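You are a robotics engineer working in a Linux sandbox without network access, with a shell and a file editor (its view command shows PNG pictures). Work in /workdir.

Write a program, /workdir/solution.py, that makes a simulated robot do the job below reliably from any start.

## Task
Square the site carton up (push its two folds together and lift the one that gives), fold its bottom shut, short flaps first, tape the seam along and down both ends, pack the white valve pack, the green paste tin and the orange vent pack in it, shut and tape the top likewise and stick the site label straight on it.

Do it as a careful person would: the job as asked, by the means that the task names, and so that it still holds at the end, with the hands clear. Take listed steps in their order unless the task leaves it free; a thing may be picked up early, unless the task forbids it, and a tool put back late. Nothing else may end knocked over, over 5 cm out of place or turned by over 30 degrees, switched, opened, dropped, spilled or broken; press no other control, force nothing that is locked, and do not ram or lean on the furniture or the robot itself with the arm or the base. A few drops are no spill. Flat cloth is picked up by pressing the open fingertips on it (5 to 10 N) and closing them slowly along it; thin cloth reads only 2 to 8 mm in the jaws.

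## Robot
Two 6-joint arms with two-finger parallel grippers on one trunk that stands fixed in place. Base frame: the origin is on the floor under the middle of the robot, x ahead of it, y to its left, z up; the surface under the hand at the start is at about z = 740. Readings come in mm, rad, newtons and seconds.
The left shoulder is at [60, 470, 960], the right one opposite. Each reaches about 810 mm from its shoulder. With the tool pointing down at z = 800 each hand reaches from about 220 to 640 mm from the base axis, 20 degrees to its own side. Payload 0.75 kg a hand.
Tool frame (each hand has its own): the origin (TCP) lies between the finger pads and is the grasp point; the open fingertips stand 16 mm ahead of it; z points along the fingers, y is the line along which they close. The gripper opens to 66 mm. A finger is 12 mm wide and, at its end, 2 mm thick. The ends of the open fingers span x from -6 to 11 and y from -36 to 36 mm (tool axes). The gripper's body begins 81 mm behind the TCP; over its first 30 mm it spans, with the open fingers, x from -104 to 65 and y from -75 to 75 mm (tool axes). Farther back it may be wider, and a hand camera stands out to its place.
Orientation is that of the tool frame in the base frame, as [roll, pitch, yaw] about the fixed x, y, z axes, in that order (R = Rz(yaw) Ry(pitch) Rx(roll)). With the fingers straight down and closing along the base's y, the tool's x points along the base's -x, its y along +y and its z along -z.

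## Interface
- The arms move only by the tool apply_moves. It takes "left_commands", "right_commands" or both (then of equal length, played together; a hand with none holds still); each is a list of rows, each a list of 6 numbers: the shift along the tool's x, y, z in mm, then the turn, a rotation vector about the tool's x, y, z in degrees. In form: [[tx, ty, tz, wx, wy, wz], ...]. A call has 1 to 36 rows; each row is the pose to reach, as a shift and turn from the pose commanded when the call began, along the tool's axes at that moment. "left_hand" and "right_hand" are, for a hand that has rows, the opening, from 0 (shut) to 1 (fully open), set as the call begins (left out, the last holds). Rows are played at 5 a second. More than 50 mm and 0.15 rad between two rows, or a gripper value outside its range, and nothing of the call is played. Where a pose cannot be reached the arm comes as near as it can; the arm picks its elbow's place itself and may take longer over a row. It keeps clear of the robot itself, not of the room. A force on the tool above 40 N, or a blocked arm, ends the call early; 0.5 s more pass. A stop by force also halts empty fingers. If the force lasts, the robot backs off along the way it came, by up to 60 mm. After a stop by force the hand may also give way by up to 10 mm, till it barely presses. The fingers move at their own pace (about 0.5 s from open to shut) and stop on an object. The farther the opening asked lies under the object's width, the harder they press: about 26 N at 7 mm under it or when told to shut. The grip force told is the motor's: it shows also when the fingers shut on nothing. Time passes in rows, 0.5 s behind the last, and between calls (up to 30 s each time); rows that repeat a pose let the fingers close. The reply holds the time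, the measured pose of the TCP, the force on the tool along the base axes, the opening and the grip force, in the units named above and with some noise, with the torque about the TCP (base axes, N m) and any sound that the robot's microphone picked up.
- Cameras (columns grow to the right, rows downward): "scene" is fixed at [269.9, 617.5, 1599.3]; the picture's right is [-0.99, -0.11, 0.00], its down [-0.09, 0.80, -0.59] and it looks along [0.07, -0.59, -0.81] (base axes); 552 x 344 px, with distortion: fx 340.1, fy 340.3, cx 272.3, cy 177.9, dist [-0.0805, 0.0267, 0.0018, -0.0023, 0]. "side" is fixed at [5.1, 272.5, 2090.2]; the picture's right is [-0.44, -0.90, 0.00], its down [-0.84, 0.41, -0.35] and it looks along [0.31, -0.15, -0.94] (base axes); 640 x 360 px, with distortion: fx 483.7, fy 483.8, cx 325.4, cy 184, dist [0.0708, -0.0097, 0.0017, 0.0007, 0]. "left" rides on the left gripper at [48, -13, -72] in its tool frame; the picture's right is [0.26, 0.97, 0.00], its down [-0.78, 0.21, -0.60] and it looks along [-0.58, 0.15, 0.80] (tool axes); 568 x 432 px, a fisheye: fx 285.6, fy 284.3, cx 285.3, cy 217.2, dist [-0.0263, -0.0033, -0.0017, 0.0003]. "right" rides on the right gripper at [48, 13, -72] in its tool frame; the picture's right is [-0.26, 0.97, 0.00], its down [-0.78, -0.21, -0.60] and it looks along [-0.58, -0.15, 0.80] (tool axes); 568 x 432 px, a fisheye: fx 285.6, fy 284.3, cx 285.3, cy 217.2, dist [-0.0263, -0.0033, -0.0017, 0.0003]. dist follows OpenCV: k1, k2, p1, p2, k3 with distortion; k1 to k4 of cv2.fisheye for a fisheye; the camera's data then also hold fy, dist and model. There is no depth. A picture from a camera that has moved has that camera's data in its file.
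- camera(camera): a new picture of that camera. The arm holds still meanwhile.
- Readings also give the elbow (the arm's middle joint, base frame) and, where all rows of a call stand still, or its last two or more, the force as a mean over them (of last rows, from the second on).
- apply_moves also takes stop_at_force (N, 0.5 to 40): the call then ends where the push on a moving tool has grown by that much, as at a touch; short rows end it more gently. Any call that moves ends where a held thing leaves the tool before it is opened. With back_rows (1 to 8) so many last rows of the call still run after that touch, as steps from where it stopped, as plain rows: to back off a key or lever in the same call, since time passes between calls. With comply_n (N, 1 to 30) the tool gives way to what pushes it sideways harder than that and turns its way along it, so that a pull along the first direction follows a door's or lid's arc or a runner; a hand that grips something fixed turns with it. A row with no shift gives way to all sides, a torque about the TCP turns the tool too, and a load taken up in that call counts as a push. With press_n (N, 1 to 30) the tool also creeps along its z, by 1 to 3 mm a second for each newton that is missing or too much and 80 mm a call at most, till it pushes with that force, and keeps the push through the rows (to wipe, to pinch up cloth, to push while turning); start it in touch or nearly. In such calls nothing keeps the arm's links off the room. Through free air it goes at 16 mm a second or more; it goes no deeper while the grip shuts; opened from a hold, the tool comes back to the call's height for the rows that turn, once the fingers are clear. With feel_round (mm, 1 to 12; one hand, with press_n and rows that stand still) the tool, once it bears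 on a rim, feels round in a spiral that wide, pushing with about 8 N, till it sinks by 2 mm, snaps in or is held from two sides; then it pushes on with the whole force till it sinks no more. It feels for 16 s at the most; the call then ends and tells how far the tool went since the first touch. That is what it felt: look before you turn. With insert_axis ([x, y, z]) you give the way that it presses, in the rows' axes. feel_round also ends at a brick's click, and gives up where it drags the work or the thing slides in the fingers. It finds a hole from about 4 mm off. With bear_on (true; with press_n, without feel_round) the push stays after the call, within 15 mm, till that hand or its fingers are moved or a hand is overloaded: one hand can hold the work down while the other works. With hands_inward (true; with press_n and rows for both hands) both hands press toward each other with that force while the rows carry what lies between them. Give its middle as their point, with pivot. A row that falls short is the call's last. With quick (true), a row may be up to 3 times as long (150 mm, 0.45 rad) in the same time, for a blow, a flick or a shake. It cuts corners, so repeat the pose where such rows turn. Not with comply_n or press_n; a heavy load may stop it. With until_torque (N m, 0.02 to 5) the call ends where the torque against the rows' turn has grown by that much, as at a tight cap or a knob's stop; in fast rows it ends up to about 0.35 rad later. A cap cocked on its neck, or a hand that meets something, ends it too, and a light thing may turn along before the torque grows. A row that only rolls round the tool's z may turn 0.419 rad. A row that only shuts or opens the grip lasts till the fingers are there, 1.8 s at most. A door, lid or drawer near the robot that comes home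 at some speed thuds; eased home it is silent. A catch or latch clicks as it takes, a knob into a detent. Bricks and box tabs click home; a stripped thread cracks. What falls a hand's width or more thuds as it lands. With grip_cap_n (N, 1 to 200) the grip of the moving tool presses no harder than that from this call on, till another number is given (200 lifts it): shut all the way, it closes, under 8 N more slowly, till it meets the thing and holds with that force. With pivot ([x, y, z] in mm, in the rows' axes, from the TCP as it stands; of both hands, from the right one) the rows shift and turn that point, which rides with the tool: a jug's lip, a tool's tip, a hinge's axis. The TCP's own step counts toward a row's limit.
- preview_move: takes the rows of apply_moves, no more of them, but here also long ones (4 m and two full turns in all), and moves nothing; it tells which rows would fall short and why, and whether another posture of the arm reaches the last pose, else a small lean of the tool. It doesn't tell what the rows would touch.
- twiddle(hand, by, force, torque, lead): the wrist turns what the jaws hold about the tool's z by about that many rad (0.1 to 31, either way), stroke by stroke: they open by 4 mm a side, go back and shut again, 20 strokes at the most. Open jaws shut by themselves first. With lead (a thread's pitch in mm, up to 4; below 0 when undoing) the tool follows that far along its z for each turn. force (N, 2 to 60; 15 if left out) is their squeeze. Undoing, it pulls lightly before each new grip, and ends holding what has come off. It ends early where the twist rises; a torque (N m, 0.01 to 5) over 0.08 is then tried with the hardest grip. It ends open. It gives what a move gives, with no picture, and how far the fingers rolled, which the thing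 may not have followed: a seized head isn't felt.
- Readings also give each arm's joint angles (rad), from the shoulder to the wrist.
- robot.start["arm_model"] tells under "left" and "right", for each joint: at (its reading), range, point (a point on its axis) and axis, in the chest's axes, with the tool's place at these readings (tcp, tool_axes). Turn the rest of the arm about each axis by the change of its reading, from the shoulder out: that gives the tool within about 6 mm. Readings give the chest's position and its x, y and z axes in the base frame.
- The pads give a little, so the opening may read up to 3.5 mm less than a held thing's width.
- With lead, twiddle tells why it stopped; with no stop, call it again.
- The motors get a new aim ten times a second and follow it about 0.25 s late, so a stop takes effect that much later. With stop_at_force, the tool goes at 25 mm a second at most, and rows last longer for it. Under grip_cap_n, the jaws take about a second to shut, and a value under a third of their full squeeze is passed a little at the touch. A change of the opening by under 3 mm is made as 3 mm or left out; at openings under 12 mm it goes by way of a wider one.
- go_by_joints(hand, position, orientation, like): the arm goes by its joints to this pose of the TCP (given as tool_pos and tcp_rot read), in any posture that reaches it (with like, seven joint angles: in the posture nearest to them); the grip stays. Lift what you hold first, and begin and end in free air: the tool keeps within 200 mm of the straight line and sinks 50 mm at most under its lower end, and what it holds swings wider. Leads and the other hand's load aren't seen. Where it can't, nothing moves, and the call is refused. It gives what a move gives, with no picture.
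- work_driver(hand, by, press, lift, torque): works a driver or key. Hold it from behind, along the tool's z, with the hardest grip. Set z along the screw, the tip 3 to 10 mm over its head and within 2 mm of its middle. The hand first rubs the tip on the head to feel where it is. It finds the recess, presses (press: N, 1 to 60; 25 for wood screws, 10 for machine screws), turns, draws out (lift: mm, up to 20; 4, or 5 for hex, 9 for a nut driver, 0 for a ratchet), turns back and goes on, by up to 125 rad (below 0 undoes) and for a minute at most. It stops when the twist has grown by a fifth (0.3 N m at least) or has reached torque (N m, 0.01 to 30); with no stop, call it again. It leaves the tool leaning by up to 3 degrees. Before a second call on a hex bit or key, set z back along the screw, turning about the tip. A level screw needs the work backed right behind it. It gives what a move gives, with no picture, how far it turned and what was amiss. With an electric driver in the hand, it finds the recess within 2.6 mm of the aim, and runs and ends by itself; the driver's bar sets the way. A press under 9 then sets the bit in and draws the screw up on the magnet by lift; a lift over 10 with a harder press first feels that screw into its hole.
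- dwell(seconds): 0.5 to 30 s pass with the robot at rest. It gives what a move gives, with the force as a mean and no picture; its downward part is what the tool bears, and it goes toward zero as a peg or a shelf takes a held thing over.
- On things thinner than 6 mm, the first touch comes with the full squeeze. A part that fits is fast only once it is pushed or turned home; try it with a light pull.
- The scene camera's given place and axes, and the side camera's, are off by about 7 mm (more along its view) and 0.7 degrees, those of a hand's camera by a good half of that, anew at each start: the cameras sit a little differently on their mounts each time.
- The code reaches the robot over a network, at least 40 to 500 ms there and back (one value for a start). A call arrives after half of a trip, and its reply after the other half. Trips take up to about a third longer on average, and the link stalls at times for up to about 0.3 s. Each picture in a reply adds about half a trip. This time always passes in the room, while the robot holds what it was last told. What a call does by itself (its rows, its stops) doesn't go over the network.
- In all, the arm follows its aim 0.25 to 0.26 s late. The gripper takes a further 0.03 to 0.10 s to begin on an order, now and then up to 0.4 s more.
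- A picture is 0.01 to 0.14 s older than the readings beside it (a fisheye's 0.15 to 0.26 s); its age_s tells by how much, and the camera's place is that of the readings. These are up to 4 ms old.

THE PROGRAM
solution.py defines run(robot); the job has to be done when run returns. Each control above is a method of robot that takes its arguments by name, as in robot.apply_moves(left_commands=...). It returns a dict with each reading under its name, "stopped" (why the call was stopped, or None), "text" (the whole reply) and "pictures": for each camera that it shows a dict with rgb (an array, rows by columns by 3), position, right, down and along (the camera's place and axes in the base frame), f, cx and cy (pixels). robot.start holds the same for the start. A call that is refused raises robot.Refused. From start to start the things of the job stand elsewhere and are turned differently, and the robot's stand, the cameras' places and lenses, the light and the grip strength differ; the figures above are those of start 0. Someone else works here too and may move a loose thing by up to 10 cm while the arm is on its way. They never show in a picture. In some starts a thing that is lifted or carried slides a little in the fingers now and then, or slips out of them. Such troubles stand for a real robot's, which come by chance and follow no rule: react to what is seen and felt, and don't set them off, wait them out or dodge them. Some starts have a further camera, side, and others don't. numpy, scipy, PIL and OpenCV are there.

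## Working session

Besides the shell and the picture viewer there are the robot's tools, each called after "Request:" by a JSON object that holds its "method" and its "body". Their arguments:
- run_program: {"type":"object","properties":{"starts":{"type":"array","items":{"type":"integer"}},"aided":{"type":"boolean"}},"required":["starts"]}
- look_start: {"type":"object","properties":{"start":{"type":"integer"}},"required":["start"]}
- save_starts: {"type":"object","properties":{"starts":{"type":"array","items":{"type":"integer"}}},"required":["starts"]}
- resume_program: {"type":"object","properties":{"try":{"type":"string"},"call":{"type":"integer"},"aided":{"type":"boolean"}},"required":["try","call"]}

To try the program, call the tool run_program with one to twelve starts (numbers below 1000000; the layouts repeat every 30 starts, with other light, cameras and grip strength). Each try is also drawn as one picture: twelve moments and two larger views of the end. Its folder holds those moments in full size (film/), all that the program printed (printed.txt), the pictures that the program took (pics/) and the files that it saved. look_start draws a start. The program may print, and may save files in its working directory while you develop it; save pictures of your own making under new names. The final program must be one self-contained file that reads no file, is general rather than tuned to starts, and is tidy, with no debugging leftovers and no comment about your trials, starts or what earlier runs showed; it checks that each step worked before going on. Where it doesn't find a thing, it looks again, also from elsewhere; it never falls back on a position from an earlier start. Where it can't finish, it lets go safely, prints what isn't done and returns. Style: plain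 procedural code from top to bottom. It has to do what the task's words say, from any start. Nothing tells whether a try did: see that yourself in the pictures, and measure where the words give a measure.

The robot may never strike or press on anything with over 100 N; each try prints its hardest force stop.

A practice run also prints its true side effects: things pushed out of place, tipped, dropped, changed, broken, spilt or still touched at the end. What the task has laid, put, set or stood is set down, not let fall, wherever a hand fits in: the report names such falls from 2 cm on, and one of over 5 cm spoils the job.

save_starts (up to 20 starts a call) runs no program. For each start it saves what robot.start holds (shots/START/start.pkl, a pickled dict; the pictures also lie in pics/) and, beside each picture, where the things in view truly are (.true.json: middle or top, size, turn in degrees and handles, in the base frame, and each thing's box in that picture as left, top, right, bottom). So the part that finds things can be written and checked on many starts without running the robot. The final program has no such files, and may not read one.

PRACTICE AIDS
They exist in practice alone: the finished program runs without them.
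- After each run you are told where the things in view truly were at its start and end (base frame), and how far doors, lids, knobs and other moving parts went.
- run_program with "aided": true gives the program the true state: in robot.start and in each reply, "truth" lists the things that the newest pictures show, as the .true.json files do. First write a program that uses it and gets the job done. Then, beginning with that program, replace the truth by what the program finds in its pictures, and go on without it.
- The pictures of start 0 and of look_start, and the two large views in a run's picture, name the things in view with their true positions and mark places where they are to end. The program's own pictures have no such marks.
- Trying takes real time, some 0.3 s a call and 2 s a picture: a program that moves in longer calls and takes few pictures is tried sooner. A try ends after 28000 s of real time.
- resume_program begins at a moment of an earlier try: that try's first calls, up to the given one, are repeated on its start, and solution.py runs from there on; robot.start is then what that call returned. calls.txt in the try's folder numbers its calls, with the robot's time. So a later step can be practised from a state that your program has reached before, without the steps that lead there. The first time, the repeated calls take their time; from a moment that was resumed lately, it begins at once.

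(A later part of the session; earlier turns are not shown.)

```bash
cd /workdir && cat > tools/mis.sh <<'E'
#!/bin/bash
# mishaps, stops and checks of a try
for d in $(ls -d /workdir/runs/$1_start* | sort -V); do echo "--- ${d##*/} $(grep -c . $d/trace.txt) calls"; grep -v "^ *[0-9]* ==\|CHECKPOINT\| share \|True\|held gun\|spans\|Packed\|Label left\|heard: snap\|Tape: 227 mm along the seam, and down the ends 50 mm and 50 mm" $d/log.txt | sed 's/; the commanded pose is now th.* \([a-z_]*\/[a-z_]*\) \]/ \1]/; s/; the commanded pose is now the measured one//' | cut -c1-${W:-170} | head -${N:-30}; done
E
chmod +x tools/mis.sh; tools/mis.sh 080
```

```text
--- 080_start0 868 calls
 471 take_good paste tin False [409. 371.] 0 err [-9.6 57. ] -38.7
 471 Mishap: the paste tin is no longer where it was
 471    AT take_good:43 < move_good:95 < pack:60 < attempt:79
 845 Label: -0.4 degrees askew [-2.  33.3 -0.4] 0.9
 868 END t=1745
--- 080_start3 849 calls
 198   [ ["right hand out of reach, approached as far as the arm can: row 2 (row 2: the arm can't take that pose from this posture; short by 20.0 mm and 0.07 rad"] first_
 825 Label: 1.1 degrees askew [-1.2 31.1  1.1] 1.0
 849 END t=1767
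--- 080_start6 898 calls
 896 Label: 0.8 degrees askew [-3.1 32.8  0.8] 0.9
 898 END t=2040
--- 080_start8 1019 calls
  90   [stopped: stopped in row 5 (left hand): the held thing left the tool move_good/take_good]
  90 Mishap: stopped in row 5 (left hand): the held thing left the tool
  90    AT take_good:54 < move_good:95 < make_room:109 < prepare_squaring:46 < attempt:79
 451   [ ["left hand out of reach, approached as far as the arm can: row 31 (row 31: the arm would meet the robot's body; short by 26.0 mm and 0.035 rad)"] first_sight/tr
 544 take_good paste tin False [519. 259.] 0 err [-58.2 -71.8] -33.4
 544 Mishap: the paste tin is no longer where it was
 544    AT take_good:43 < move_good:95 < pack:60 < attempt:79
 595   [stopped: stopped in row 5 (right hand): the held thing left the tool pack/take_good]
 595 Mishap: stopped in row 5 (right hand): the held thing left the tool
 595    AT take_good:54 < pack:62 < attempt:79
 998 Label: -0.4 degrees askew [-2.2 29.9 -0.4] 0.8
1019 END t=2126
--- 080_start15 1059 calls
 510   [stopped: stopped in row 7 (right hand): the held thing left the tool pack/travel]
 510   [ ['heard: thud'] pack/travel ]
 510 Mishap: stopped in row 7 (right hand): the held thing left the tool
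 510    AT travel:152 < pack:65 < attempt:79
 778   [stopped: stopped in row 11 (right hand): the held thing left the tool tape_seam/take_gun]
 778 Mishap: stopped in row 11 (right hand): the held thing left the tool
 778    AT take_gun:197 < tape_seam:156 < tape_shut:223 < attempt:79
1001 Label: -0.1 degrees askew [-2.2 34.3 -0.1] 1.0
1018   [stopped: stopped in row 5 (right hand): the held thing left the tool lay_gun/travel]
1018 Mishap: stopped in row 5 (right hand): the held thing left the tool
1018    AT travel:152 < lay_gun:231 < put_gun_back:8 < attempt:79
1059 END t=2141
--- 080_start17 611 calls
  81 take_good vent pack False [486.  56.] -88 err [30.2 59.6] -0.5
  81 Mishap: the vent pack is no longer where it was
  81    AT take_good:43 < move_good:95 < make_room:109 < prepare_squaring:46 < attempt:79
 542 Mishap: the vent pack cannot be brought within reach
 542    AT pack:61 < attempt:79
 562 Mishap: the vent pack cannot be brought within reach
 562    AT pack:61 < attempt:79
 582 Mishap: the vent pack cannot be brought within reach
 582    AT pack:61 < attempt:79
 602 Mishap: the vent pack cannot be brought within reach
 602    AT pack:61 < attempt:79
 610 FAILED Trouble('too many mishaps') attempt:88 < go:141
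--- 080_start18 202 calls
 143   [stopped: stopped in row 8 (left hand): the force on the tool passed its limit at 40 N (the readings square_up/fold_over ]
 143 Mishap: stopped in row 8 (left hand): the force on the tool passed its limit at 40 N (the readings are from after the stop)
 143    AT fold_over:113 < square_up:139 < attempt:79
 159   [stopped: stopped in row 5 (left hand): the force on the tool passed its limit at 44 N (the readings square_up/fold_over ]
 159 Mishap: stopped in row 5 (left hand): the force on the tool passed its limit at 44 N (the readings are from after the stop)
 159    AT fold_over:107 < square_up:139 < attempt:79
 176   [stopped: stopped in row 5 (left hand): the force on the tool passed its limit at 43 N (the readings square_up/fold_over ]
 176 Mishap: stopped in row 5 (left hand): the force on the tool passed its limit at 43 N (the readings are from after the stop)
 176    AT fold_over:107 < square_up:139 < attempt:79
 193   [stopped: stopped in row 5 (left hand): the force on the tool passed its limit at 43 N (the readings square_up/fold_over ]
 193 Mishap: stopped in row 5 (left hand): the force on the tool passed its limit at 43 N (the readings are from after the stop)
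 193    AT fold_over:107 < square_up:139 < attempt:79
 201 FAILED Trouble('too many mishaps') attempt:88 < go:141
--- 080_start19 823 calls
 799 Label: 1.6 degrees askew [-2.1 32.4  1.6] 1.0
 823 END t=1656
```

```bash
cd /workdir; sed -n 1,150p src/j_square.py; cut -c1-200 runs/080_start18/log.txt | sed -n 1,26p; sed -n 125,146p runs/080_start18/trace.txt
```

```text
# ---------------------------------------------------------------- squaring the carton and standing it up

def drag_flat(places, alongs):
    """Lead the flat carton through some places under the open fingertips of one hand or both."""
    ways = {hand: plan_press(hand, places, options)[1] for hand, options in alongs.items()}
    for hand, way in ways.items():
        travel(hand, shifted(way[0], 110 * Z), then=way * (len(ways) == 1), grip={hand: 66 if len(ways) == 1 else 58})
    if not still_there("flat carton", R):
        raise Trouble("the flat carton is no longer where it was")
    press = {hand: -8 * Z for hand in ways}
    follow({hand: [shifted(way[0], 12 * Z)] for hand, way in ways.items()}, 90)
    follow({hand: way[:1] for hand, way in ways.items()}, 30, push={hand: 0 * Z for hand in ways})
    bear(press)
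    follow({hand: way[1:] for hand, way in ways.items()}, 45, push=press)
    follow({hand: [shifted(way[-1], (way[-1] - tool(hand))[:3, 3] * [1, 1, 0])] for hand, way in ways.items()}, 30, push=press)
    for hand in ways:
        S["aim"][hand] = joints(hand)
    bear({hand: 0 * Z for hand in ways})
    follow({hand: [shifted(tool(hand), 50 * Z)] for hand in ways}, 70)
    note("flat carton", places[-1])


def plan_squaring(F, K, skip):
    """The flat carton's way to a place where it can be squared: slid there, or slid, turned and slid again."""
    rating, (G,) = plan_flat(F, K, skip)
    plans = [(rating + 4, [G])]
    for by in np.array([-70, -80, -60]) - yaw_of(F) if rating < 12 else ():
        first, (P,) = plan_turn(F, by, skip)
        Q = turning(P, by)[-1]
        second, (G,) = plan_flat(Q, K, skip)
        plans.append((min(first + 5, second), [P, Q, G]))
    return max(plans, key=lambda plan: plan[0])[1]


def prepare_squaring():
    """Clear the goods and the gun out of the way, and bring the flat carton to where it has room."""
    loose = {*MOVABLE, "tape gun"}
    for attempt in range(8):
        K = S["work"] = plan_work(STILTS, loose)
        zones = [block(placed(K[0, 3] - 10, K[1, 3] + 15, 0), [420, 400, 400]), block(plan_packing(loose), [290, 240, 400])]
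        F = see("flat carton")
        way = [F] if rate_flat(F, K, loose) > 12 - 2 * attempt else plan_squaring(F, K, loose)
        swept = [between(a, b, t) for a, b in zip([F] + way, way) for t in (0.25, 0.5, 0.75, 1) if way[0] is not F]
        fixed = make_room(zones + [block(W, [410, 290, 400]) for W in swept] + [block(way[-1], [670, 290, 400], [-35, 0, 0])])
        if loose & fixed:
            loose -= fixed
        elif way[0] is F:
            return
        elif len(way) > 1 and np.hypot(*(way[0] - F)[:2, 3]) < 20:
            drag_flat([between(F, way[1], t) for t in np.linspace(0, 1, 5)], {L: (-120, -150), R: (100,)})
        elif np.hypot(*(way[0] - F)[:2, 3]) > 3:
            drag_flat([F, way[0]], {R: (0, 40, 80)})
    raise Trouble("the flat carton could not be brought to a place with room to square it")


def open_fold(rise):
    """Push the flat carton's folds together and lift the right one. True if it gave."""
    B = front_wall(S["at"]["flat carton"])
    stop = plan_stop(B)[1]
    travel(L, shifted(stop_finger(B, *stop, 14), 90 * Z), grip={L: 0})
    travel(R, shifted(fold_push(B, 2, 14), 90 * Z), grip={R: 24})
    if not still_there("flat carton", R):
        raise Trouble("the flat carton is no longer where it was")
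    B = front_wall(S["at"]["flat carton"])
    floor = {L: stop_finger(B, *stop, 12), R: fold_push(B, 2, 34, 1.1 - fold_line(2)[2])}
    follow({hand: [shifted(T, 8 * Z)] for hand, T in floor.items()}, 70)
    follow({hand: [shifted(T, -3 * Z)] for hand, T in floor.items()}, 15, push={hand: -1.5 * Z for hand in SIDE})
    low = {hand: np.clip((tool(hand) - T)[2, 3], -4, 4) for hand, T in floor.items()}

    def right(angle, back=0.0):
        return fold_push(B, angle, back, rise + low[R])

    def squeeze(newtons):
        return {L: newtons * B[:3, 0] - 1.5 * Z, R: -newtons * B[:3, 0]}

    follow({R: [shifted(right(2, 30), 12 * Z)]}, 40)
    follow({R: [shifted(right(2, 8), 3 * Z)]}, 30)
    follow({L: [shifted(stop_finger(B, *stop), low[L] * Z)], R: [right(2)]}, 15, push=squeeze(1))
    bear(squeeze(6))
    follow({R: [right(11)]}, 25, push=squeeze(6))
    for share in (0.5, 0.67, 0.84, 1):
        bear(squeeze(share * hardest_squeeze(B)), 5)
    follow({R: [right(20), right(35)]}, 30, push=squeeze(9))
    spans = [np.linalg.norm(at(tool(R), TIP) - at(tool(L), TIP)), np.linalg.norm(at(right(35), TIP) - at(stop_finger(B, *stop), TIP))]
    print("spans", *spans)
    if abs(spans[0] - spans[1] + 5) > 13:
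        follow({R: [right(20), right(2)]}, 30, push=squeeze(5))
        bear(squeeze(0))
        follow({L: [floor[L], shifted(floor[L], 60 * Z)], R: [right(2, 12), shifted(right(2, 12), 60 * Z)]}, 60)
        return False
    del S["at"]["flat carton"], S["room"]["flat carton"]
    follow({R: [right(a) for a in (45, 57, 69, 80)]}, 45, push=squeeze(3))
    follow({R: [right(a) for a in (67, 54, 41, 28)]}, 45, push=squeeze(0))
    follow({L: [floor[L], shifted(floor[L], 60 * Z)], R: [right(28, 20), backed(right(28, 20), 50)]}, 60)
    note_carton(lying(B, 28))
    return True


def fold_over():
    """Take the raised fold between the right fingers and bring it so far over that the tube springs back square."""
    box = S["carton"]
    start, B = box["shear"] + 90, lying_on(box)
    stop = plan_stop(B)[1]
    travel(L, shifted(stop_finger(B, *stop, 25), 30 * Z), grip={L: 0})
    follow({L: [shifted(stop_finger(B, *stop, 12), 3 * Z), shifted(stop_finger(B, *stop, 1), 1.5 * Z)]}, 40)
    travel(R, fold_fork(B, start, 45), grip={R: 24})
    follow({R: [fold_fork(B, start, 8)]}, 40)
    way = np.linspace(start, max(start, 84), 7)
    follow({R: [fold_fork(B, a, b) for a, b in zip(way, (4, 3, 2, 1, 0, 0, 0))]}, 40, push={R: -2 * B[:3, 0] - 2 * Z})
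    bear({R: -(12 * Z + 3 * B[:3, 0]) * (1 if start < 60 else 0.4)})
    follow({L: [shifted(stop_finger(B, *stop, 14), 8 * Z), shifted(stop_finger(B, *stop, 50), 110 * Z)]}, 80)
    travel(L, PARKED, grip={L: 66})
    follow({R: [fold_fork(B, a) for a in (92, 100, 108)]}, 40, push={R: -7 * Z})
    follow({R: [fold_fork(B, a) for a in (118, 128, 138)]}, 40, push={R: -4 * Z})
    follow({R: [fold_fork(B, a) for a in np.linspace(138, 96, 7)[1:]]}, 40, push={R: -2 * Z})
    withdraw(R, 30, 40, 50)
    note_carton(lying(B, 90))


def square_up():
    """Open the flat carton into a tube, and fold that over till it stays square."""
    for _ in range(14):
        if "flat carton" in S["at"]:
            S["pushes"] = S.get("pushes", 0) + 1
            if S["pushes"] > 1:
                prepare_squaring()
            open_fold((2.7, 1.2, 0.0, 1.8)[S["pushes"] % 4])
            continue
        B = lying_on(S["carton"])
        box = see_carton(S["carton"], play_mm=20, others=[lying(B, angle) for angle in (2, 28, 60, 90)])
        if box["shear"] > -5 - 5 * S.get("overfolds", 0):
            return
        if box["shear"] < -78:
            del S["room"]["carton"]
            note("flat carton", placed(*at(lying_on(box), 75 * X)[:2], yaw_of(box["K"])))
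        else:
            fold_over()
            S["overfolds"] = min(S.get("overfolds", 0) + 1, 3)
    raise Trouble("the carton could not be squared up")


def stand_up():
    """Take the lying tube by its upper near flap and the wall behind that, and stand it with that end up."""
    box = tube = S.setdefault("tube", S["carton"])
    for k in range(4):
        if k or S["mishaps"]:
            box = see_carton(S["carton"], others=[carton(S["work"]), tube])
        if box["K"][2, 2] > 0.5:
   0 == 0 look the bench over t=0
  45 CHECKPOINT s18_1 080_start18 45
  45 == 1 make room t=87
  51 prepare_squaring flat carton True [ 465. -141.] -84 err [ 0.2 -0. ] -0.1
  57 make_room vent pack True [282.  14.] 73 err [-0.6 -0.4] -0.1
  61 take_good vent pack True [282.  14.] 73 err [-0.6 -0.2] 0.3
  74 take_gun tape gun True [ 437. -433.] 16 err [ 0.3 -1.9] 0.4
  77 take_gun tape gun True [ 438. -433.] 16 err [-0.6 -1.7] -0.0
  88 held gun True off grip [-0.5 -0.2 -0.6  0.2 -4.3 -0.3] roller err [ 1.3 -2.8  1.5]
  97 drag_flat flat carton True [ 465. -142.] -82 err [0.8 1.2] -1.7
 110 prepare_squaring flat carton True [ 466. -230.] -85 err [-0.   0.8] -0.8
 110 CHECKPOINT s18_2 080_start18 110
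 110 == 2 square the carton up t=217
 114 open_fold flat carton True [ 464. -227.] -85 err [ 2.  -1.6] -1.2
 126 spans 344.7 349.1
 135 square_up share 0.39 K [ 466. -218.  779.] -86 err [-1.1 -0.4  0.1] [ 0.1 -0.1  0.3] upper [-1. -0.  2.  2.] true [-0.  0.  0.  0.] shear -62/-62
 143   [stopped: stopped in row 8 (left hand): the force on the tool passed its limit at 40 N (the readings square_up/fold_over ]
 143 Mishap: stopped in row 8 (left hand): the force on the tool passed its limit at 40 N (the readings are from after the stop); the commanded pose is now the measured one
 143    AT fold_over:113 < square_up:139 < attempt:79
 157 square_up share 0.97 K [ 464. -148.  784.] -86 err [-0.8 -0.2  0.5] [-0.1 -0.1  0.1] upper [ 2. -0. -0. -5.] true [-0.  0.  0.  0.] shear -57/-57
 159   [stopped: stopped in row 5 (left hand): the force on the tool passed its limit at 44 N (the readings square_up/fold_over ]
 159 Mishap: stopped in row 5 (left hand): the force on the tool passed its limit at 44 N (the readings are from after the stop); the commanded pose is now the measured one
 159    AT fold_over:107 < square_up:139 < attempt:79
 173 square_up share 0.11 K [ 464. -148.  784.] -86 err [-0.7 -0.2  0.4] [ 0.  -0.1  0.1] upper [-1.  1.  1. -5.] true [-0.  0.  0.  0.] shear -57/-57
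 176   [stopped: stopped in row 5 (left hand): the force on the tool passed its limit at 43 N (the readings square_up/fold_over ]
 176 Mishap: stopped in row 5 (left hand): the force on the tool passed its limit at 43 N (the readings are from after the stop); the commanded pose is now the measured one
125 apply_ open_fold:84  L5 [449. -39. 759.] F[ 0. 17. -1.] w0.0 R5 [ 481. -405.  790.] F[  4. -20.  -0.] w26.6 
126 apply_ open_fold:85  L13 [448. -38. 757.] F[-2. 10.  4.] w0.0 R13 [ 480. -383.  848.] F[ 5. -8. -2.] w24.5 
127 apply_ open_fold:94  L15 [448. -38. 757.] F[-5.  6. 10.] w0.0 R15 [ 470. -289.  907.] F[ 4. -3. -4.] w24.2 
128 apply_ open_fold:95  L17 [448. -38. 757.] F[-1. -1.  4.] w0.0 R17 [ 479. -395.  830.] F[ 0. -1.  3.] w23.8 
129 apply_ open_fold:96  L9 [448. -23. 813.] F[ 3. -4. -5.] w0.0 R9 [ 482. -442.  870.] F[-0.  1. -5.] w23.8 
130 apply_ travel:152  L17 [ 373.  -44. 1026.] F[ 1. -3. -4.] w65.9 
131 dwell first_sight:18  
132 camera first_sight:18 left 
133 apply_ travel:152  R9 [ 335. -312. 1060.] F[5. 3. 4.] w65.9 
134 dwell first_sight:18  
135 camera first_sight:18 right 
136 apply_ travel:152  L17 [454. -14. 796.] F[-0. -2.  6.] w0.0 
137 apply_ fold_over:107  L8 [457. -31. 757.] F[-7.  8.  4.] w0.0 
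138 apply_ travel:152  R6 [ 307. -314. 1184.] F[ 0.  1. -5.] w24.2 
139 apply_ travel:152  R13 [ 479. -426.  823.] F[-4.  1.  2.] w24.2 
140 apply_ fold_over:109  R7 [ 473. -394.  817.] F[ 9. -2. -5.] w24.2 
141 apply_ fold_over:111  R20 [ 470. -286.  892.] F[ 1. -3.  0.] w24.3 
142 apply_ fold_over:112  R4 [ 471. -286.  891.] F[ 1. -4. 10.] w24.5 
143 apply_ fold_over:113  L10 [441.  12. 762.] F[-4.  4.  3.] w0.0 
144 camera attempt:84 scene 
145 dwell let_go:35  
146 apply_ let_go:47  L3 [442.  10. 765.] F[0. 1. 2.] w23.8 
```

View /workdir/runs/080_start18/film.png

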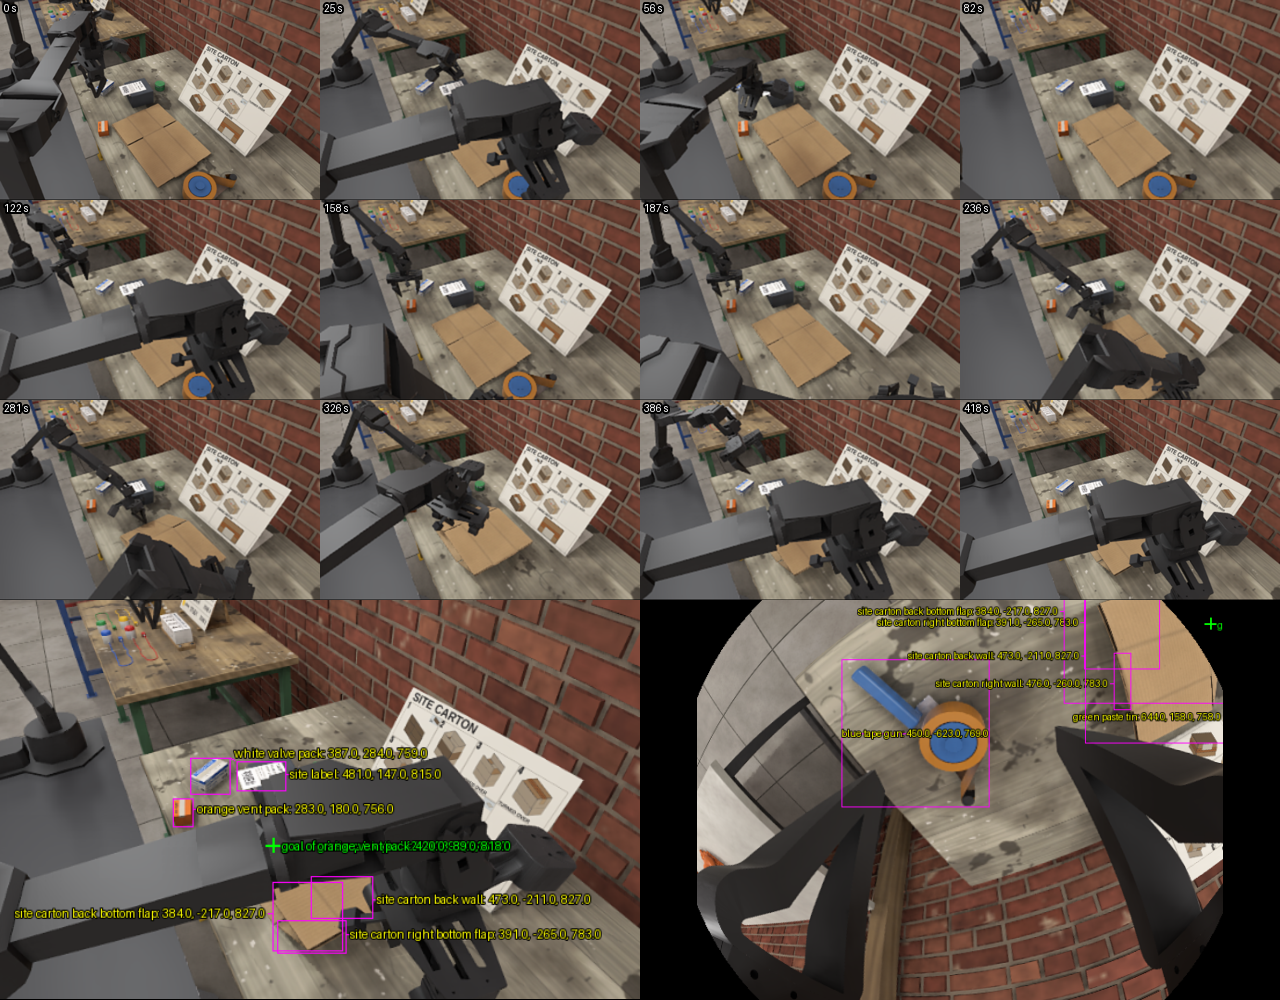

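```bash
cd /workdir && cat src/f_poses.py | sed -n 1,60p; grep -n "def plan_stop" -A48 src/g_plans.py; python3 - <<'E'
import pickle
for n in (141,142,143,145):
    r=pickle.load(open(f'runs/080_start18/replies/{n}.pkl','rb'))[1]; print(n,r['text'][:900].replace('\n',' | '))
E
ls runs/080_start18/pics | tail -32 | tr '\n' ' '
```

```text
# ---------------------------------------------------------------- the hands' poses at the carton

def at_fold(point, tilt, lean, sense, y):
    """Fingers that point toward +x by a tilt and toward -y by a lean, with the lower corner of a tip's edge at y leading, at a point."""
    rotation = turn(-np.sign(tilt) * lean / 2 * Z) @ turn(-lean * X) @ axes([sind(tilt), 0, -cosd(tilt)], x=-sense * Y)
    corners = [rotation @ [x, y * np.sign(rotation[0, 1] * tilt), 16] for x in (-3, 9)]
    return pose(point - min(corners, key=lambda corner: corner[2]), rotation)


def stop_finger(B, lean, sense, back=0.0):
    """The shut left fingers on the bench, against the carton's left fold."""
    return B @ at_fold([-110 - back, 0, 2.8 * cosd(lean)], 35, lean, sense, 2.5)


def fold_line(angle):
    return np.array([110 + 150 * cosd(angle), 0, BOARD + 150 * sind(angle)])


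def fold_push(B, angle, back=0.0, rise=0.0):
    """The right fingers, 24 mm apart, with the lower tip on the line of the right fold."""
    return B @ at_fold(fold_line(angle) + [back, 0, rise], -min(25 + angle / 3, 45), 0, 1, -12)


def fold_fork(B, angle, back=0.0):
    """The right fingers, 24 mm apart, astride the raised right fold."""
    tilt = min(50, 90 - angle / 2)
    depth = 24 * sind(tilt) - BOARD
    under = (BOARD - depth * cosd(angle)) / sind(max(angle, 90 - tilt))
    return B @ at_fold(fold_line(angle) + [under + back * cosd(angle / 2), 0, back * sind(angle / 2) - depth], -tilt, 0, 1, -12)


def deep_pinch(box, side, along, lean, sense, short=0.0, pitch=0.0):
    """The fingers astride an upper flap and down to the wall under it, or short of that by some mm."""
    rotation = turn(pitch * X) @ axes([-sense * sind(lean), 0, -cosd(lean)], y=sense * Y)
    tip = [along + short * sense * sind(lean), 0, FLAP - 87 + 0.4 * abs(lean - 10) + short]
    return hinge(box, side) @ tip_at(tip, rotation)


def finger_on(box, side, angle, tilt, width, reach=52.0):
    """The right hand with its outer fingertip on the outside of a flap, and its body leaning inward by a tilt."""
    lean, sense, along = {NEAR: (-13, -1, -30), FAR: (13, 1, 30), FRONT: (0, 1, 10)}[side]
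    rotation = turn(-tilt * X) @ axes([sind(lean), 0, -cosd(lean)], y=sense * Y)
    point = turn(-angle * X) @ [along, -BOARD / 2, reach]
    return hinge(box, side) @ tip_at(point + rotation[:, 1] * sense * width / 2, rotation)


def end_pinch(box, angle, slope, sense):
    """The left hand on the near end of the back flap."""
    return flap(box, BACK, angle) @ tip_at([78, 0, 55], axes([-cosd(slope), 0, -sind(slope)], y=sense * Y))


def wedge(box, height):
    """The open right fingers between the tips of the short flaps."""
    return box["K"] @ tip_at([0, 5, 47 + height], axes([0, sind(2), -cosd(2)], x=-Y))


def on_top(K, x, y, heading, tilt, camera_up, height=0.0):
    """Fingertips side by side on the shut carton's top; the tool points along a heading, tilted from upright."""
14:def plan_stop(B, skip=CARTON):
15-    return choose(lambda *o: margin(L, [stop_finger(B, *o, 14), stop_finger(B, *o)], ("bench", *skip), 0) + 9,
16-                  product((0, -12, 12), (1, -1)))
17-
18-
19-def rate_fork(B, skip=CARTON):
20-    return margin(R, [fold_push(B, 2, 34)] + [fold_fork(B, a) for a in (25, 50, 90, 135)], ("bench", *skip), 24) + 7
21-
22-
23-def raising(box, K):
24-    """The carton's poses from lying to standing at K. It lands backward, which rights it if it hangs askew."""
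25-    return [shifted(between(box["K"], K, t), rise * Z - ahead * K[:3, 1]) for t, rise, ahead in
26-            ((0, 25, 0), (0.25, 60, 15), (0.5, 65, 40), (0.75, 70, 65), (1, 65, 85), (1, 28, 50), (1, 8, 17), (1, 0, 0))]
27-
28-
29-def onto_flap(box, side, *grip):
30-    """The right hand's way onto an upper flap, leaning a little while the fingers have room for that."""
31-    pitch = -1 if side == BACK and box["K"][2, 2] > 0.5 else 1
32-    return [deep_pinch(box, side, *grip, short, pitch * lean) for short, lean in ((108, 20), (68, 16), (38, 7), (-2, 0))]
33-
34-
35-def raising_way(box, K, nearer, *grip):
36-    """The right hand's ways onto the lying carton, with it to K or nearer than that, and off it."""
37-    K = shifted(K, nearer * np.array([-0.4, -0.9, 0]))
38-    entry = onto_flap(box, BACK, *grip)
39-    return entry, [W @ inv(box["K"]) @ entry[-1] for W in raising(box, K)], onto_flap(carton(K), BACK, *grip)[-2::-1]
40-
41-
42-def plan_raising(box, K, skip=CARTON):
43-    return choose(lambda *o: margin(R, sum(raising_way(box, K, *o), []), skip, 36),
44-                  product((0, 30, 60), (0, 30, -30), (10, 0, 20), (1,)))
45-
46-
47-def plan_pinch(box, skip=CARTON):
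48-    return choose(lambda *o: margin(L, [backed(end_pinch(box, 0, *o), 55)] + [end_pinch(box, a, *o) for a in (0, 66)], skip, 30),
49-                  product((20, 12, 28), (-1, 1)))
50-
51-
52-def plan_near_hold(K, skip=CARTON):
53-    return choose(lambda *o: margin(L, [on_top(K, -70, 0, 0, *o)], skip, 36), product((45, 55, 65), (1, -1)))
54-
55-
56-def stroke(pitch):
57-    """The roller's way along the seam, from the far wall to the near one: x, z and the gun's pitch."""
58-    x, z = LENGTH / 2 + 12.5, HEIGHT / 2 + 12.5
59-    return [(x + 15, -12, pitch), (x, z - 14, pitch), (x - 12.5, z, pitch - 7), (13, z, 62), (-66, z, 50), (-106, z, 32),
60-            (-x, z - 17, 30), (-x - 25, -12, 28)]
61-
62-
141 clock: 286.0 | left_tool_pos: [457.4, -31.7, 757.4] | left_tcp_rot: [2.534, -0.274, 0.124] | left_force: [-6.1, 7.6, 3.3] | left_moment: [-0.18, -0.13, 0.02] | left_grip_width: 0.0 | left_finger_force: 26.0 | left_joint angles: [0.86, 0.934, 0.0, 1.262, 0.417, 0.325, -2.599] | left_elbow: [240.0, 260.1, 1091.0] | right_tool_pos: [470.5, -286.2, 891.8] | right_tcp_rot: [2.343, 0.012, -3.086] | right_force: [1.0, -3.3, 0.0] | right_moment: [0.12, 0.13, 0.13] | right_grip_width: 24.3 | right_finger_force: 1.2 | right_joint angles: [0.098, 0.422, 0.0, 1.784, 0.927, 1.11, -0.475] | right_elbow: [236.9, -453.2, 1209.0] | right joints allow a turn about the tool's z of: [3.491, -2.443] | chest position: [0.0, -0.1, 960.1] | chest axes: [[1.0, 0.0, 0.0], [0.0, 1.0, 0.0], [0.0, 0.0, 1.0]]
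142 clock: 287.5 | left_tool_pos: [457.5, -31.7, 757.4] | left_tcp_rot: [2.534, -0.274, 0.124] | left_force: [-6.2, 7.3, 2.5] | left_moment: [-0.14, -0.09, 0.01] | left_grip_width: 0.0 | left_finger_force: 25.7 | left_joint angles: [0.86, 0.934, 0.0, 1.262, 0.417, 0.325, -2.599] | left_elbow: [240.0, 260.1, 1091.0] | right_tool_pos: [470.6, -286.0, 890.7] | right_tcp_rot: [2.346, 0.005, -3.093] | right_force: [0.7, -3.6, 10.1] | right_moment: [0.36, 0.22, 0.04] | right_grip_width: 24.5 | right_finger_force: 2.3 | right_joint angles: [0.099, 0.424, 0.0, 1.784, 0.923, 1.108, -0.464] | right_elbow: [236.9, -451.9, 1209.0] | right joints allow a turn about the tool's z of: [3.491, -2.443] | chest position: [-0.1, -0.1, 960.1] | chest axes: [[1.0, 0.0, 0.0001], [0.0, 1.0, 0.0], [-0.0001, 0.0, 1.0]]
143 clock: 289.6 | left_tool_pos: [440.7, 11.8, 762.4] | left_tcp_rot: [2.614, -0.204, 0.103] | left_force: [-3.8, 4.1, 3.0] | left_moment: [0.02, 0.14, 0.0] | left_grip_width: 0.0 | left_finger_force: 0.1 | left_joint angles: [0.824, 0.822, 0.0, 1.429, 0.443, 0.384, -2.641] | left_elbow: [236.8, 279.1, 1120.9] | right_tool_pos: [470.7, -285.9, 890.8] | right_tcp_rot: [2.346, 0.007, -3.091] | right_force: [3.6, -1.0, 0.0] | right_moment: [0.09, 0.15, 0.12] | right_grip_width: 23.8 | right_finger_force: 1.1 | right_joint angles: [0.099, 0.422, 0.0, 1.784, 0.923, 1.107, -0.466] | right_elbow: [236.9, -451.9, 1209.0] | left joints allow a turn about the tool's z of: [0.349, -5.585] | chest position: [-0.1, -0.1, 960.1] | chest axes: [[1.0, 0.0, 0.0001], [0.0, 1.0, 0.0], [-0.0001, 0.0, 1.0]] | stops so far: 1, the hardest at 40 N | stopped in row 8 (left hand): the force on the tool passed its limit at 40 N (the readings are from after 
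145 clock: 291.9 | left_tool_pos: [440.7, 11.8, 762.4] | left_tcp_rot: [2.614, -0.204, 0.103] | left_force: [-3.3, 4.3, 3.3] | left_mean force: [-3.6, 4.55, 2.44] | left_moment: [0.08, 0.13, 0.08] | left_grip_width: 0.0 | left_finger_force: 0.0 | left_joint angles: [0.824, 0.822, 0.0, 1.429, 0.443, 0.384, -2.641] | left_elbow: [236.8, 279.1, 1120.9] | right_tool_pos: [470.7, -286.0, 890.8] | right_tcp_rot: [2.346, 0.009, -3.091] | right_force: [2.5, -0.6, 0.1] | right_mean force: [2.91, -0.52, 0.25] | right_moment: [0.07, 0.13, 0.15] | right_grip_width: 23.8 | right_finger_force: 0.7 | right_joint angles: [0.099, 0.422, 0.0, 1.784, 0.923, 1.107, -0.466] | right_elbow: [236.9, -451.9, 1209.0] | chest position: [-0.1, -0.1, 960.1] | chest axes: [[1.0, 0.0, 0.0001], [0.0, 1.0, 0.0], [-0.0001, 0.0, 1.0]] | stops so far: 1, the hardest at 40 N
129_left.json 129_left.png 132_right.json 132_right.png 137_right.json 137_right.png 157_left.json 157_left.png 161_right.json 161_right.png 171_scene.json 171_scene.png 182_left.json 182_left.png 185_right.json 185_right.png 189_scene.json 189_scene.png 200_left.json 200_left.png 203_right.json 203_right.png 207_scene.json 207_scene.png 218_left.json 218_left.png 221_right.json 221_right.png 225_scene.json 225_scene.png 233_scene.json 233_scene.png 
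```

```bash
cd /workdir && sed -n 60,130p src/f_poses.py; sed -n 1,85p src/l_pack.py; sed -n 150,229p src/j_square.py
```

```text
    """Fingertips side by side on the shut carton's top; the tool points along a heading, tilted from upright."""
    way = np.array([cosd(heading), sind(heading), 0])
    return K @ tip_at([x, y, HEIGHT / 2 + 5 * sind(tilt) + height], axes(way * sind(tilt) - Z * cosd(tilt), x=camera_up * way))


def gun_grip(slant):
    """The tool in the gun's frame, on its handle and slanted toward its nose."""
    return pose([-58, -18, 23], axes([sind(slant), 0, -cosd(slant)], x=X))


GUN_GRIP = gun_grip(45)
ROLLER = np.array([141.0, -50, 29])
GUN_BALLS = np.vstack([lattice(np.linspace(-142, -30, 7), [-18], [29], 12), lattice([141], [-50], [15, 29, 43], 12.5),
                       lattice([100, 120], [-30], [13, 29, 45], 12),
                       [[34 + 40 * cosd(a), 8 + 40 * sind(a), z, 15] for a in range(0, 360, 30) for z in (19, 39)]])


def gun_on(K, x, z, pitch):
    """The gun's frame with its roller's axle at x and z in the plane of the seam, nose down by a pitch."""
    rotation = turn(pitch * Y) @ turn(90 * X)
    return K @ pose(np.array([x, 0, z]) - rotation @ ROLLER, rotation)


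def on_edge(K, end, tilt, sense, skew, width=66.0):
    """Open fingers astride an upright edge, the far front one (end 1) or the near back one (-1)."""
    inward = end * np.array([-cosd(45 + skew), sind(45 + skew), 0])
    middle = end * np.array([LENGTH - width * sind(45 + skew), width * cosd(45 + skew) - WIDTH, 0]) / 2
    return K @ tip_at(middle - 20 * Z - inward * (5 + 4 * abs(sind(tilt))),
                      axes(inward * cosd(tilt) - Z * sind(tilt), y=sense * np.cross(Z, inward)))


def label_grip(skew):
    """The left tool in the label's frame, pinching its near end."""
    return tip_at([-42, 0, 0], axes([cosd(22), 0, -sind(22)], y=-Z) @ turn(skew * Y))


def size_of(name):
    return S["parts"][name][0][0]


def good_grip(name, heading, lean, slide=0.0, roll=0.0, depth=15.0):
    """The tool in a good's frame, with the fingertips some way down its sides."""
    rotation = turn(roll * X) @ axes([sind(lean), 0, -cosd(lean)], x=-X)
    return spun(heading * Z) @ tip_at([lean / 4 + slide, 0, size_of(name)[2] - depth], rotation)


def packing_grip(name, heading=0):
    return good_grip(name, heading, 27, {"valve pack": 17, "paste tin": -3, "vent pack": 3}[name], 0, 13)


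def headings(name):
    return range(0, 360, 15) if is_round(name) else (0, 180)


def stowing(K, name, middle=0.0):
    """The packing hand's ways into the carton and out again: it enters in the middle and leans toward an end."""
    end, grip = {"valve pack": -1, "paste tin": 1, "vent pack": 0}[name], packing_grip(name)

    def hand(x, y, rise, tilt):
        foot = [x + (99 + size_of(name)[2] / 2) * sind(tilt), y - grip[0, 3],
                8 - HEIGHT / 2 + rise + size_of(name)[1] / 2 * abs(sind(tilt))]
        return K @ pose(foot, turn(-tilt * Y) @ turn(90 * Z)) @ grip

    inward = [hand(middle, 18, 185, 0), hand(middle, 20, 110, 0), hand(middle, 30, 48, 0),
              hand(25 * end, 31, 26, 19 * end), hand(25 * end, 31, 3, 19 * end)]
    return inward, [hand(25 * end, 31, 35, 19 * end), hand(middle, 30, 60, 0), hand(middle, 30, 185, 0)]


def laying(K, x, height, skew):
    """The left hand with the label's near end at x over the carton's top."""
    return K @ pose([x + 42, 32, HEIGHT / 2 + height]) @ label_grip(skew)


# ---------------------------------------------------------------- turning the carton over

def turn_over():
    """Squeeze the carton between both hands by two upright edges, and roll it over onto its taped end."""
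    if "ways up" in S and min(see_carton(S["carton"], play_mm=22, others=S["ways up"])["lower"]) > 80:
        return
    box = place_carton(lambda K: plan_flip(K)[0], seen=True)
    poses = flipping(box["K"], *plan_flip(box["K"])[1])
    S["ways up"] = [box, carton(upright(poses[-1]), OPEN, SHUT)]
    ways = {hand: plan_edge(hand, poses)[1] for hand in SIDE}

    def squeeze(K, newtons, down=0.0):
        return {hand: -s * newtons * K[:3, :3] @ DIAGONAL - down * Z for hand, s in SIDE.items()}

    for hand, way in ways.items():
        travel(hand, way[0], grip={hand: 66})
    follow({hand: way[1:2] for hand, way in ways.items()}, 40, push=squeeze(poses[0], 0))
    bear(squeeze(poses[0], 15), 5)
    for hand in SIDE:
        carry(hand, np.zeros((0, 4)))
    for k in range(1, len(poses)):
        follow({hand: [way[k + 1]] for hand, way in ways.items()}, 90 if k < len(poses) - 1 else 30, push=squeeze(poses[k], 15))
    for hand in SIDE:
        carry(hand)
    bear(squeeze(poses[-1], 7, 3))
    bear(squeeze(poses[-1], 0), 5)
    follow({hand: way[-1:] for hand, way in ways.items()}, 50)
    see_carton(S["ways up"][1], play_mm=22, flaps=(12, 12, 12, 12))


# ---------------------------------------------------------------- packing

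def plan_taking(name, T):
    return choose(lambda heading: rate_grip(R, name, T, packing_grip(name, heading)), product(headings(name)))


def seen_inside(name):
    """Whether a look into the open carton from above shows a good in it."""
    K = S["carton"]["K"]
    views = first_sight(R, (aimed(R, at(K, [0, 15, -HEIGHT / 2]), away * turn(heading * Z) @ turn(slope * Y) @ X, roll)
                            for away, slope, heading, roll in product((300, 340), (84, 76), (35, 10, 60), (0, 30, -30))))
    score = spot(THINGS[name][:1], views, K[:3, 3], np.full(2, 130), list(yaw_of(K) + np.arange(-90, 90, 15)),
                 lambda points: (np.abs(at(inv(K), points)[..., :2]) < [95, 60]).all(2))[0][0]
    print("Packed", name, score)
    return score > 0.17


def pack(name):
    """Bring a good within the right hand's reach, and set it on the carton's floor."""
    if name in S["packed"]:
        return
    S["work"] = plan_packing(MOVABLE)
    place_carton(lambda K: 99 if np.hypot(*(K - S["work"])[:2, 3]) < 15 and abs(yaw_of(K) - yaw_of(S["work"])) < 6 else 0)
    for _ in range(5):
        rating, (heading,) = plan_taking(name, see(name))
        if rating > 6:
            break
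        if not move_good(name, lambda T: plan_taking(name, T)[0] > 14):
            raise Trouble(f"the {name} cannot be brought within reach")
    take_good(R, name, packing_grip(name, heading))
    box = S["carton"]
    inward, outward = stowing(box["K"], name, 38 * (sind(box["upper"][NEAR]) - sind(box["upper"][FAR])))
    travel(R, inward[0], then=inward, speed=150)
    settle({R: inward[0]})
    check_hold()
    follow({R: inward[1:3]}, 60)
    settle({R: inward[2]})
    follow({R: inward[3:4]}, 40)
    follow({R: inward[4:]}, 25, push={R: -1.5 * Z})
    check_hold()
    release()
    del S["room"][name]
    S["packed"].add(name)
    follow({R: outward}, 60)
    if not seen_inside(name):
        S["doubts"].append(f"the {name} was let go in the carton but not seen there")


# ---------------------------------------------------------------- the label

def check_label():
    """Measure how the label lies on the carton's top."""
    views = [view for hand in SIDE for view in peer(hand, at(S["carton"]["K"], HEIGHT / 2 * Z), 320)]
        if box["K"][2, 2] > 0.5:
            return
        carry_carton(box, *raising_way(box, S["work"], *plan_raising(box, S["work"])[1]))
    raise Trouble("the carton does not stand")


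def pinch(hand):
    if not 1.2 < set_grip(hand, 0, 4, grip_cap_n=200) < 7:
        raise Trouble("the carton's flap was missed")


def carry_carton(box, entry, carrying, leaving):
    travel(R, entry[0], then=entry + carrying + leaving, grip={R: 36})
    settle({R: entry[0]})
    follow({R: entry[1:]}, 50)
    pinch(R)
    carry(R, np.zeros((0, 4)))
    follow({R: carrying[:-2]}, 90)
    follow({R: carrying[-2:]}, 35, push={R: -1 * Z})
    set_grip(R, 30)
    carry(R)
    note_carton(dict(box, K=carrying[-1] @ inv(entry[-1]) @ box["K"]))
    follow({R: leaving}, 70)


def carry_by_edges(poses, newtons):
    """Squeeze the carton between both hands by two upright edges, and take it through some poses."""
    def squeeze(K, newtons, down=0.0):
        return {hand: -s * newtons * K[:3, :3] @ DIAGONAL - down * Z for hand, s in SIDE.items()}

    ways = {hand: plan_edge(hand, poses)[1] for hand in SIDE}
    for hand, way in ways.items():
        travel(hand, way[0], grip={hand: 66})
    follow({hand: way[1:2] for hand, way in ways.items()}, 40, push=squeeze(poses[0], 0))
    bear(squeeze(poses[0], newtons), 5)
    for hand in SIDE:
        carry(hand, np.zeros((0, 4)))
    for k in range(1, len(poses)):
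        follow({hand: [way[k + 1]] for hand, way in ways.items()}, 90 if k < len(poses) - 1 else 30,
               push=squeeze(poses[k], newtons))
    for hand in SIDE:
        carry(hand)
    bear(squeeze(poses[-1], newtons / 2, 3))
    bear(squeeze(poses[-1], 0), 5)
    follow({hand: way[-1:] for hand, way in ways.items()}, 50)


def place_carton(rate, seen=False):
    """See that the standing carton is at a place that is rated well, or else take it toward the work place."""
    for attempt in range(4):
        box = S["carton"] if seen and attempt == 0 else see_carton(S["carton"])
        off = gap(box["K"], S["work"])
        if rate(box["K"]) > 15 - 5 * attempt or np.hypot(*off[:2]) < 7 and abs(off[5]) < 2.5:
            return box
        rating, way = plan_shift(box, S["work"])
        if rating > 0:
            carry_carton(box, *way)
            continue
        rating, (poses,) = choose(lambda poses: min(plan_edge(hand, poses)[0] for hand in SIDE),
                                  [(shifting(box["K"], between(box["K"], S["work"], t)),) for t in (1, 0.7, 0.4)], 5)
        if rating < 0:
            break
        carry_by_edges(poses, 12 if max(min(box["upper"]), min(box["lower"])) > 80 else 4)
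        note_carton(dict(box, K=poses[-1]))
    if rate(S["carton"]["K"]) < 0:
        raise Trouble("the carton could not be put in place")
    return see_carton(S["carton"])


# ---------------------------------------------------------------- turning the carton over

def turn_over():
    """Roll the carton over between both hands, onto its taped end."""
    if "ways up" in S and min(see_carton(S["carton"], play_mm=22, others=S["ways up"])["lower"]) > 80:
        return
    box = place_carton(lambda K: plan_flip(K)[0] + 10, seen=True)
    poses = flipping(box["K"], *plan_flip(box["K"])[1])
    S["ways up"] = [box, carton(upright(poses[-1]), OPEN, SHUT)]
    carry_by_edges(poses, 15)
    see_carton(S["ways up"][1], play_mm=22, flaps=(12, 12, 12, 12))
```

```bash
cd /workdir && cat tools/ed.py | head -20; python3 - <<'E'
import sys; sys.path.insert(0,'tools')
s=open('src/l_pack.py').read()
a=s.index('# ---------------------------------------------------------------- turning the carton over'); b=s.index('# ---------------------------------------------------------------- packing')
open('src/l_pack.py','w').write(s[:a]+s[b:])
E
grep -n "def tip_at" -A4 src/*.py; grep -n "^def axes" -A10 src/a_core.py; grep -n "def rate_flat" -B22 -A62 src/g_plans.py
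```

```text
import os; os.chdir('/workdir')
def sub(p,a,b):
    p='src/'+p+'.py' if '.' not in p else p; s=open(p).read(); assert a in s,(p,a); open(p,'w').write(s.replace(a,b))
def cut(p,a,b,new):
    p='src/'+p+'.py' if '.' not in p else p; s=open(p).read(); i=s.index(a); j=s.index(b,i) if b else len(s); open(p,'w').write(s[:i]+new+s[j:])
src/a_core.py:108:def tip_at(point, rotation):
src/a_core.py-109-    """The tool pose that has the fingertips at a point."""
src/a_core.py-110-    return pose(np.asarray(point, float) - rotation @ TIP, rotation)
src/a_core.py-111-
src/a_core.py-112-
87:def axes(z, x=None, y=None):
88-    """The orientation that points along z, with its x (or y) as near to the given one as can be."""
89-    z = unit(z)
90-    if x is None:
91-        x = np.cross(y, z)
92-    x = unit(x - z * np.dot(x, z))
93-    return np.column_stack([x, np.cross(z, x), z])
94-
95-
96-def spun(degrees):
97-    return pose(np.zeros(3), turn(degrees))
97-
98-
99-def work_places(height):
100-    """Places for the standing carton, the handiest first."""
101-    x = max(395, S["edge"] + 125)
102-    places = product(np.arange(max(365, S["edge"] + 95), 480, 15), range(-230, -100, 15), (-36, -30, -42))
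103-    return [(placed(*p, BENCH + height),)
104-            for p in sorted(places, key=lambda p: np.hypot(1.5 * (p[0] - x), p[1] + 160) + 3 * abs(p[2] + 35))]
105-
106-
107-def front_wall(F):
108-    return F @ pose(-75 * X)
109-
110-
111-def flat_balls(F):
112-    return outline(shape("flat carton", F))
113-
114-
115-def hardest_squeeze(B):
116-    return min(22, strength(L, stop_finger(B, 0, 1), B[:3, 0]), strength(R, fold_push(B, 11), B[:3, 0]))
117-
118-
119:def rate_flat(F, K, skip=CARTON):
120-    """How well the flat carton can be squared at a place and stood up at K."""
121-    B = front_wall(F)
122-    return worst((lambda: 15 + at(F, lattice([-186, 186], [-51], [0], 0)[:, :3])[:, 0].min() - S["edge"],
123-                  lambda: 4 * (hardest_squeeze(B) - 14),
124-                  lambda: distance(flat_balls(F), room(("bench", "stand", *skip))), lambda: clearance(lying(B, 135), skip),
125-                  lambda: plan_stop(B, skip)[0], lambda: rate_fork(B, skip),
126-                  lambda: min(clearance(carton(W), skip) for W in raising(lying(B, 90), K)[1:6]),
127-                  lambda: plan_raising(lying(B, 90), K, skip)[0]))
128-
129-
130-def clear_slide(F, G, skip):
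131-    things = room(("bench", "stand", *skip))
132-    keep = min(12.0, distance(flat_balls(F), things) - 2)
133-    return distance(np.vstack([flat_balls(between(F, G, t)) for t in (0.2, 0.4, 0.6, 0.8, 1)]), things) >= keep
134-
135-
136-def slides(F, nearest=385):
137-    """Places to slide the flat carton to, the nearest first."""
138-    shifts = sorted(product(range(-210, 211, 15), repeat=2), key=lambda d: np.hypot(*d))
139-    return [(shifted(F, [*d, 0]),) for d in shifts if nearest < F[0, 3] + d[0] < 540 and -330 < F[1, 3] + d[1] < -40]
140-
141-
142-def plan_flat(F, K, skip):
143-    """A place to square the flat carton at without turning it."""
144-    return choose(lambda G: rate_flat(G, K, skip) - np.linalg.norm(G - F) / 50 if clear_slide(F, G, skip) else -99.0, slides(F), 15)
145-
146-
147-def on_flat(F, hand, along, tilt, heading):
148-    """Open fingertips on the flat carton; the tool points along a heading, tilted from upright."""
149-    way = np.array([cosd(heading), sind(heading), 0])
150-    return tip_at(at(F, [along, 0, 9 + 5 * sind(tilt)]), axes(way * sind(tilt) - Z * cosd(tilt), x=-way))
151-
152-
153-def plan_press(hand, places, alongs):
154-    """Poses for a hand that stays on one spot of the flat carton through some places."""
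155-    def way(along, tilt):
156-        heading = np.degrees(np.arctan2(*(at(places[-1], along * X) - SHOULDER[hand][:3, 3])[1::-1]))
157-        return [on_flat(F, hand, along, tilt, heading) for F in places]
158-
159-    rating, option = choose(lambda *o: margin(hand, way(*o), ("bench", *CARTON), 66),
160-                            ((along, tilt) for tilt in (0, 15, 30) for along in alongs), 12)
161-    return rating, way(*option)
162-
163-
164-def turning(F, by):
165-    return [turned(F, F[:3, 3], by * t * Z) for t in np.linspace(0, 1, 5)]
166-
167-
168-def plan_turn(F, by, skip):
169-    """A place where both hands can turn the flat carton."""
170-    def rate(G):
171-        return worst((lambda: distance(np.vstack([flat_balls(W) for W in turning(G, by)]), room(("bench", "stand", *skip))),
172-                      lambda: 99 if clear_slide(F, G, skip) else -99,
173-                      lambda: plan_press(L, turning(G, by), (-120, -150))[0], lambda: plan_press(R, turning(G, by), (100,))[0]))
174-
175-    return choose(rate, slides(F, S["edge"] + 70), 12)
176-
177-
178-DIAGONAL = unit([LENGTH, -WIDTH, 0])
179-
180-
181-def flipping(K, spin, x, y):
```

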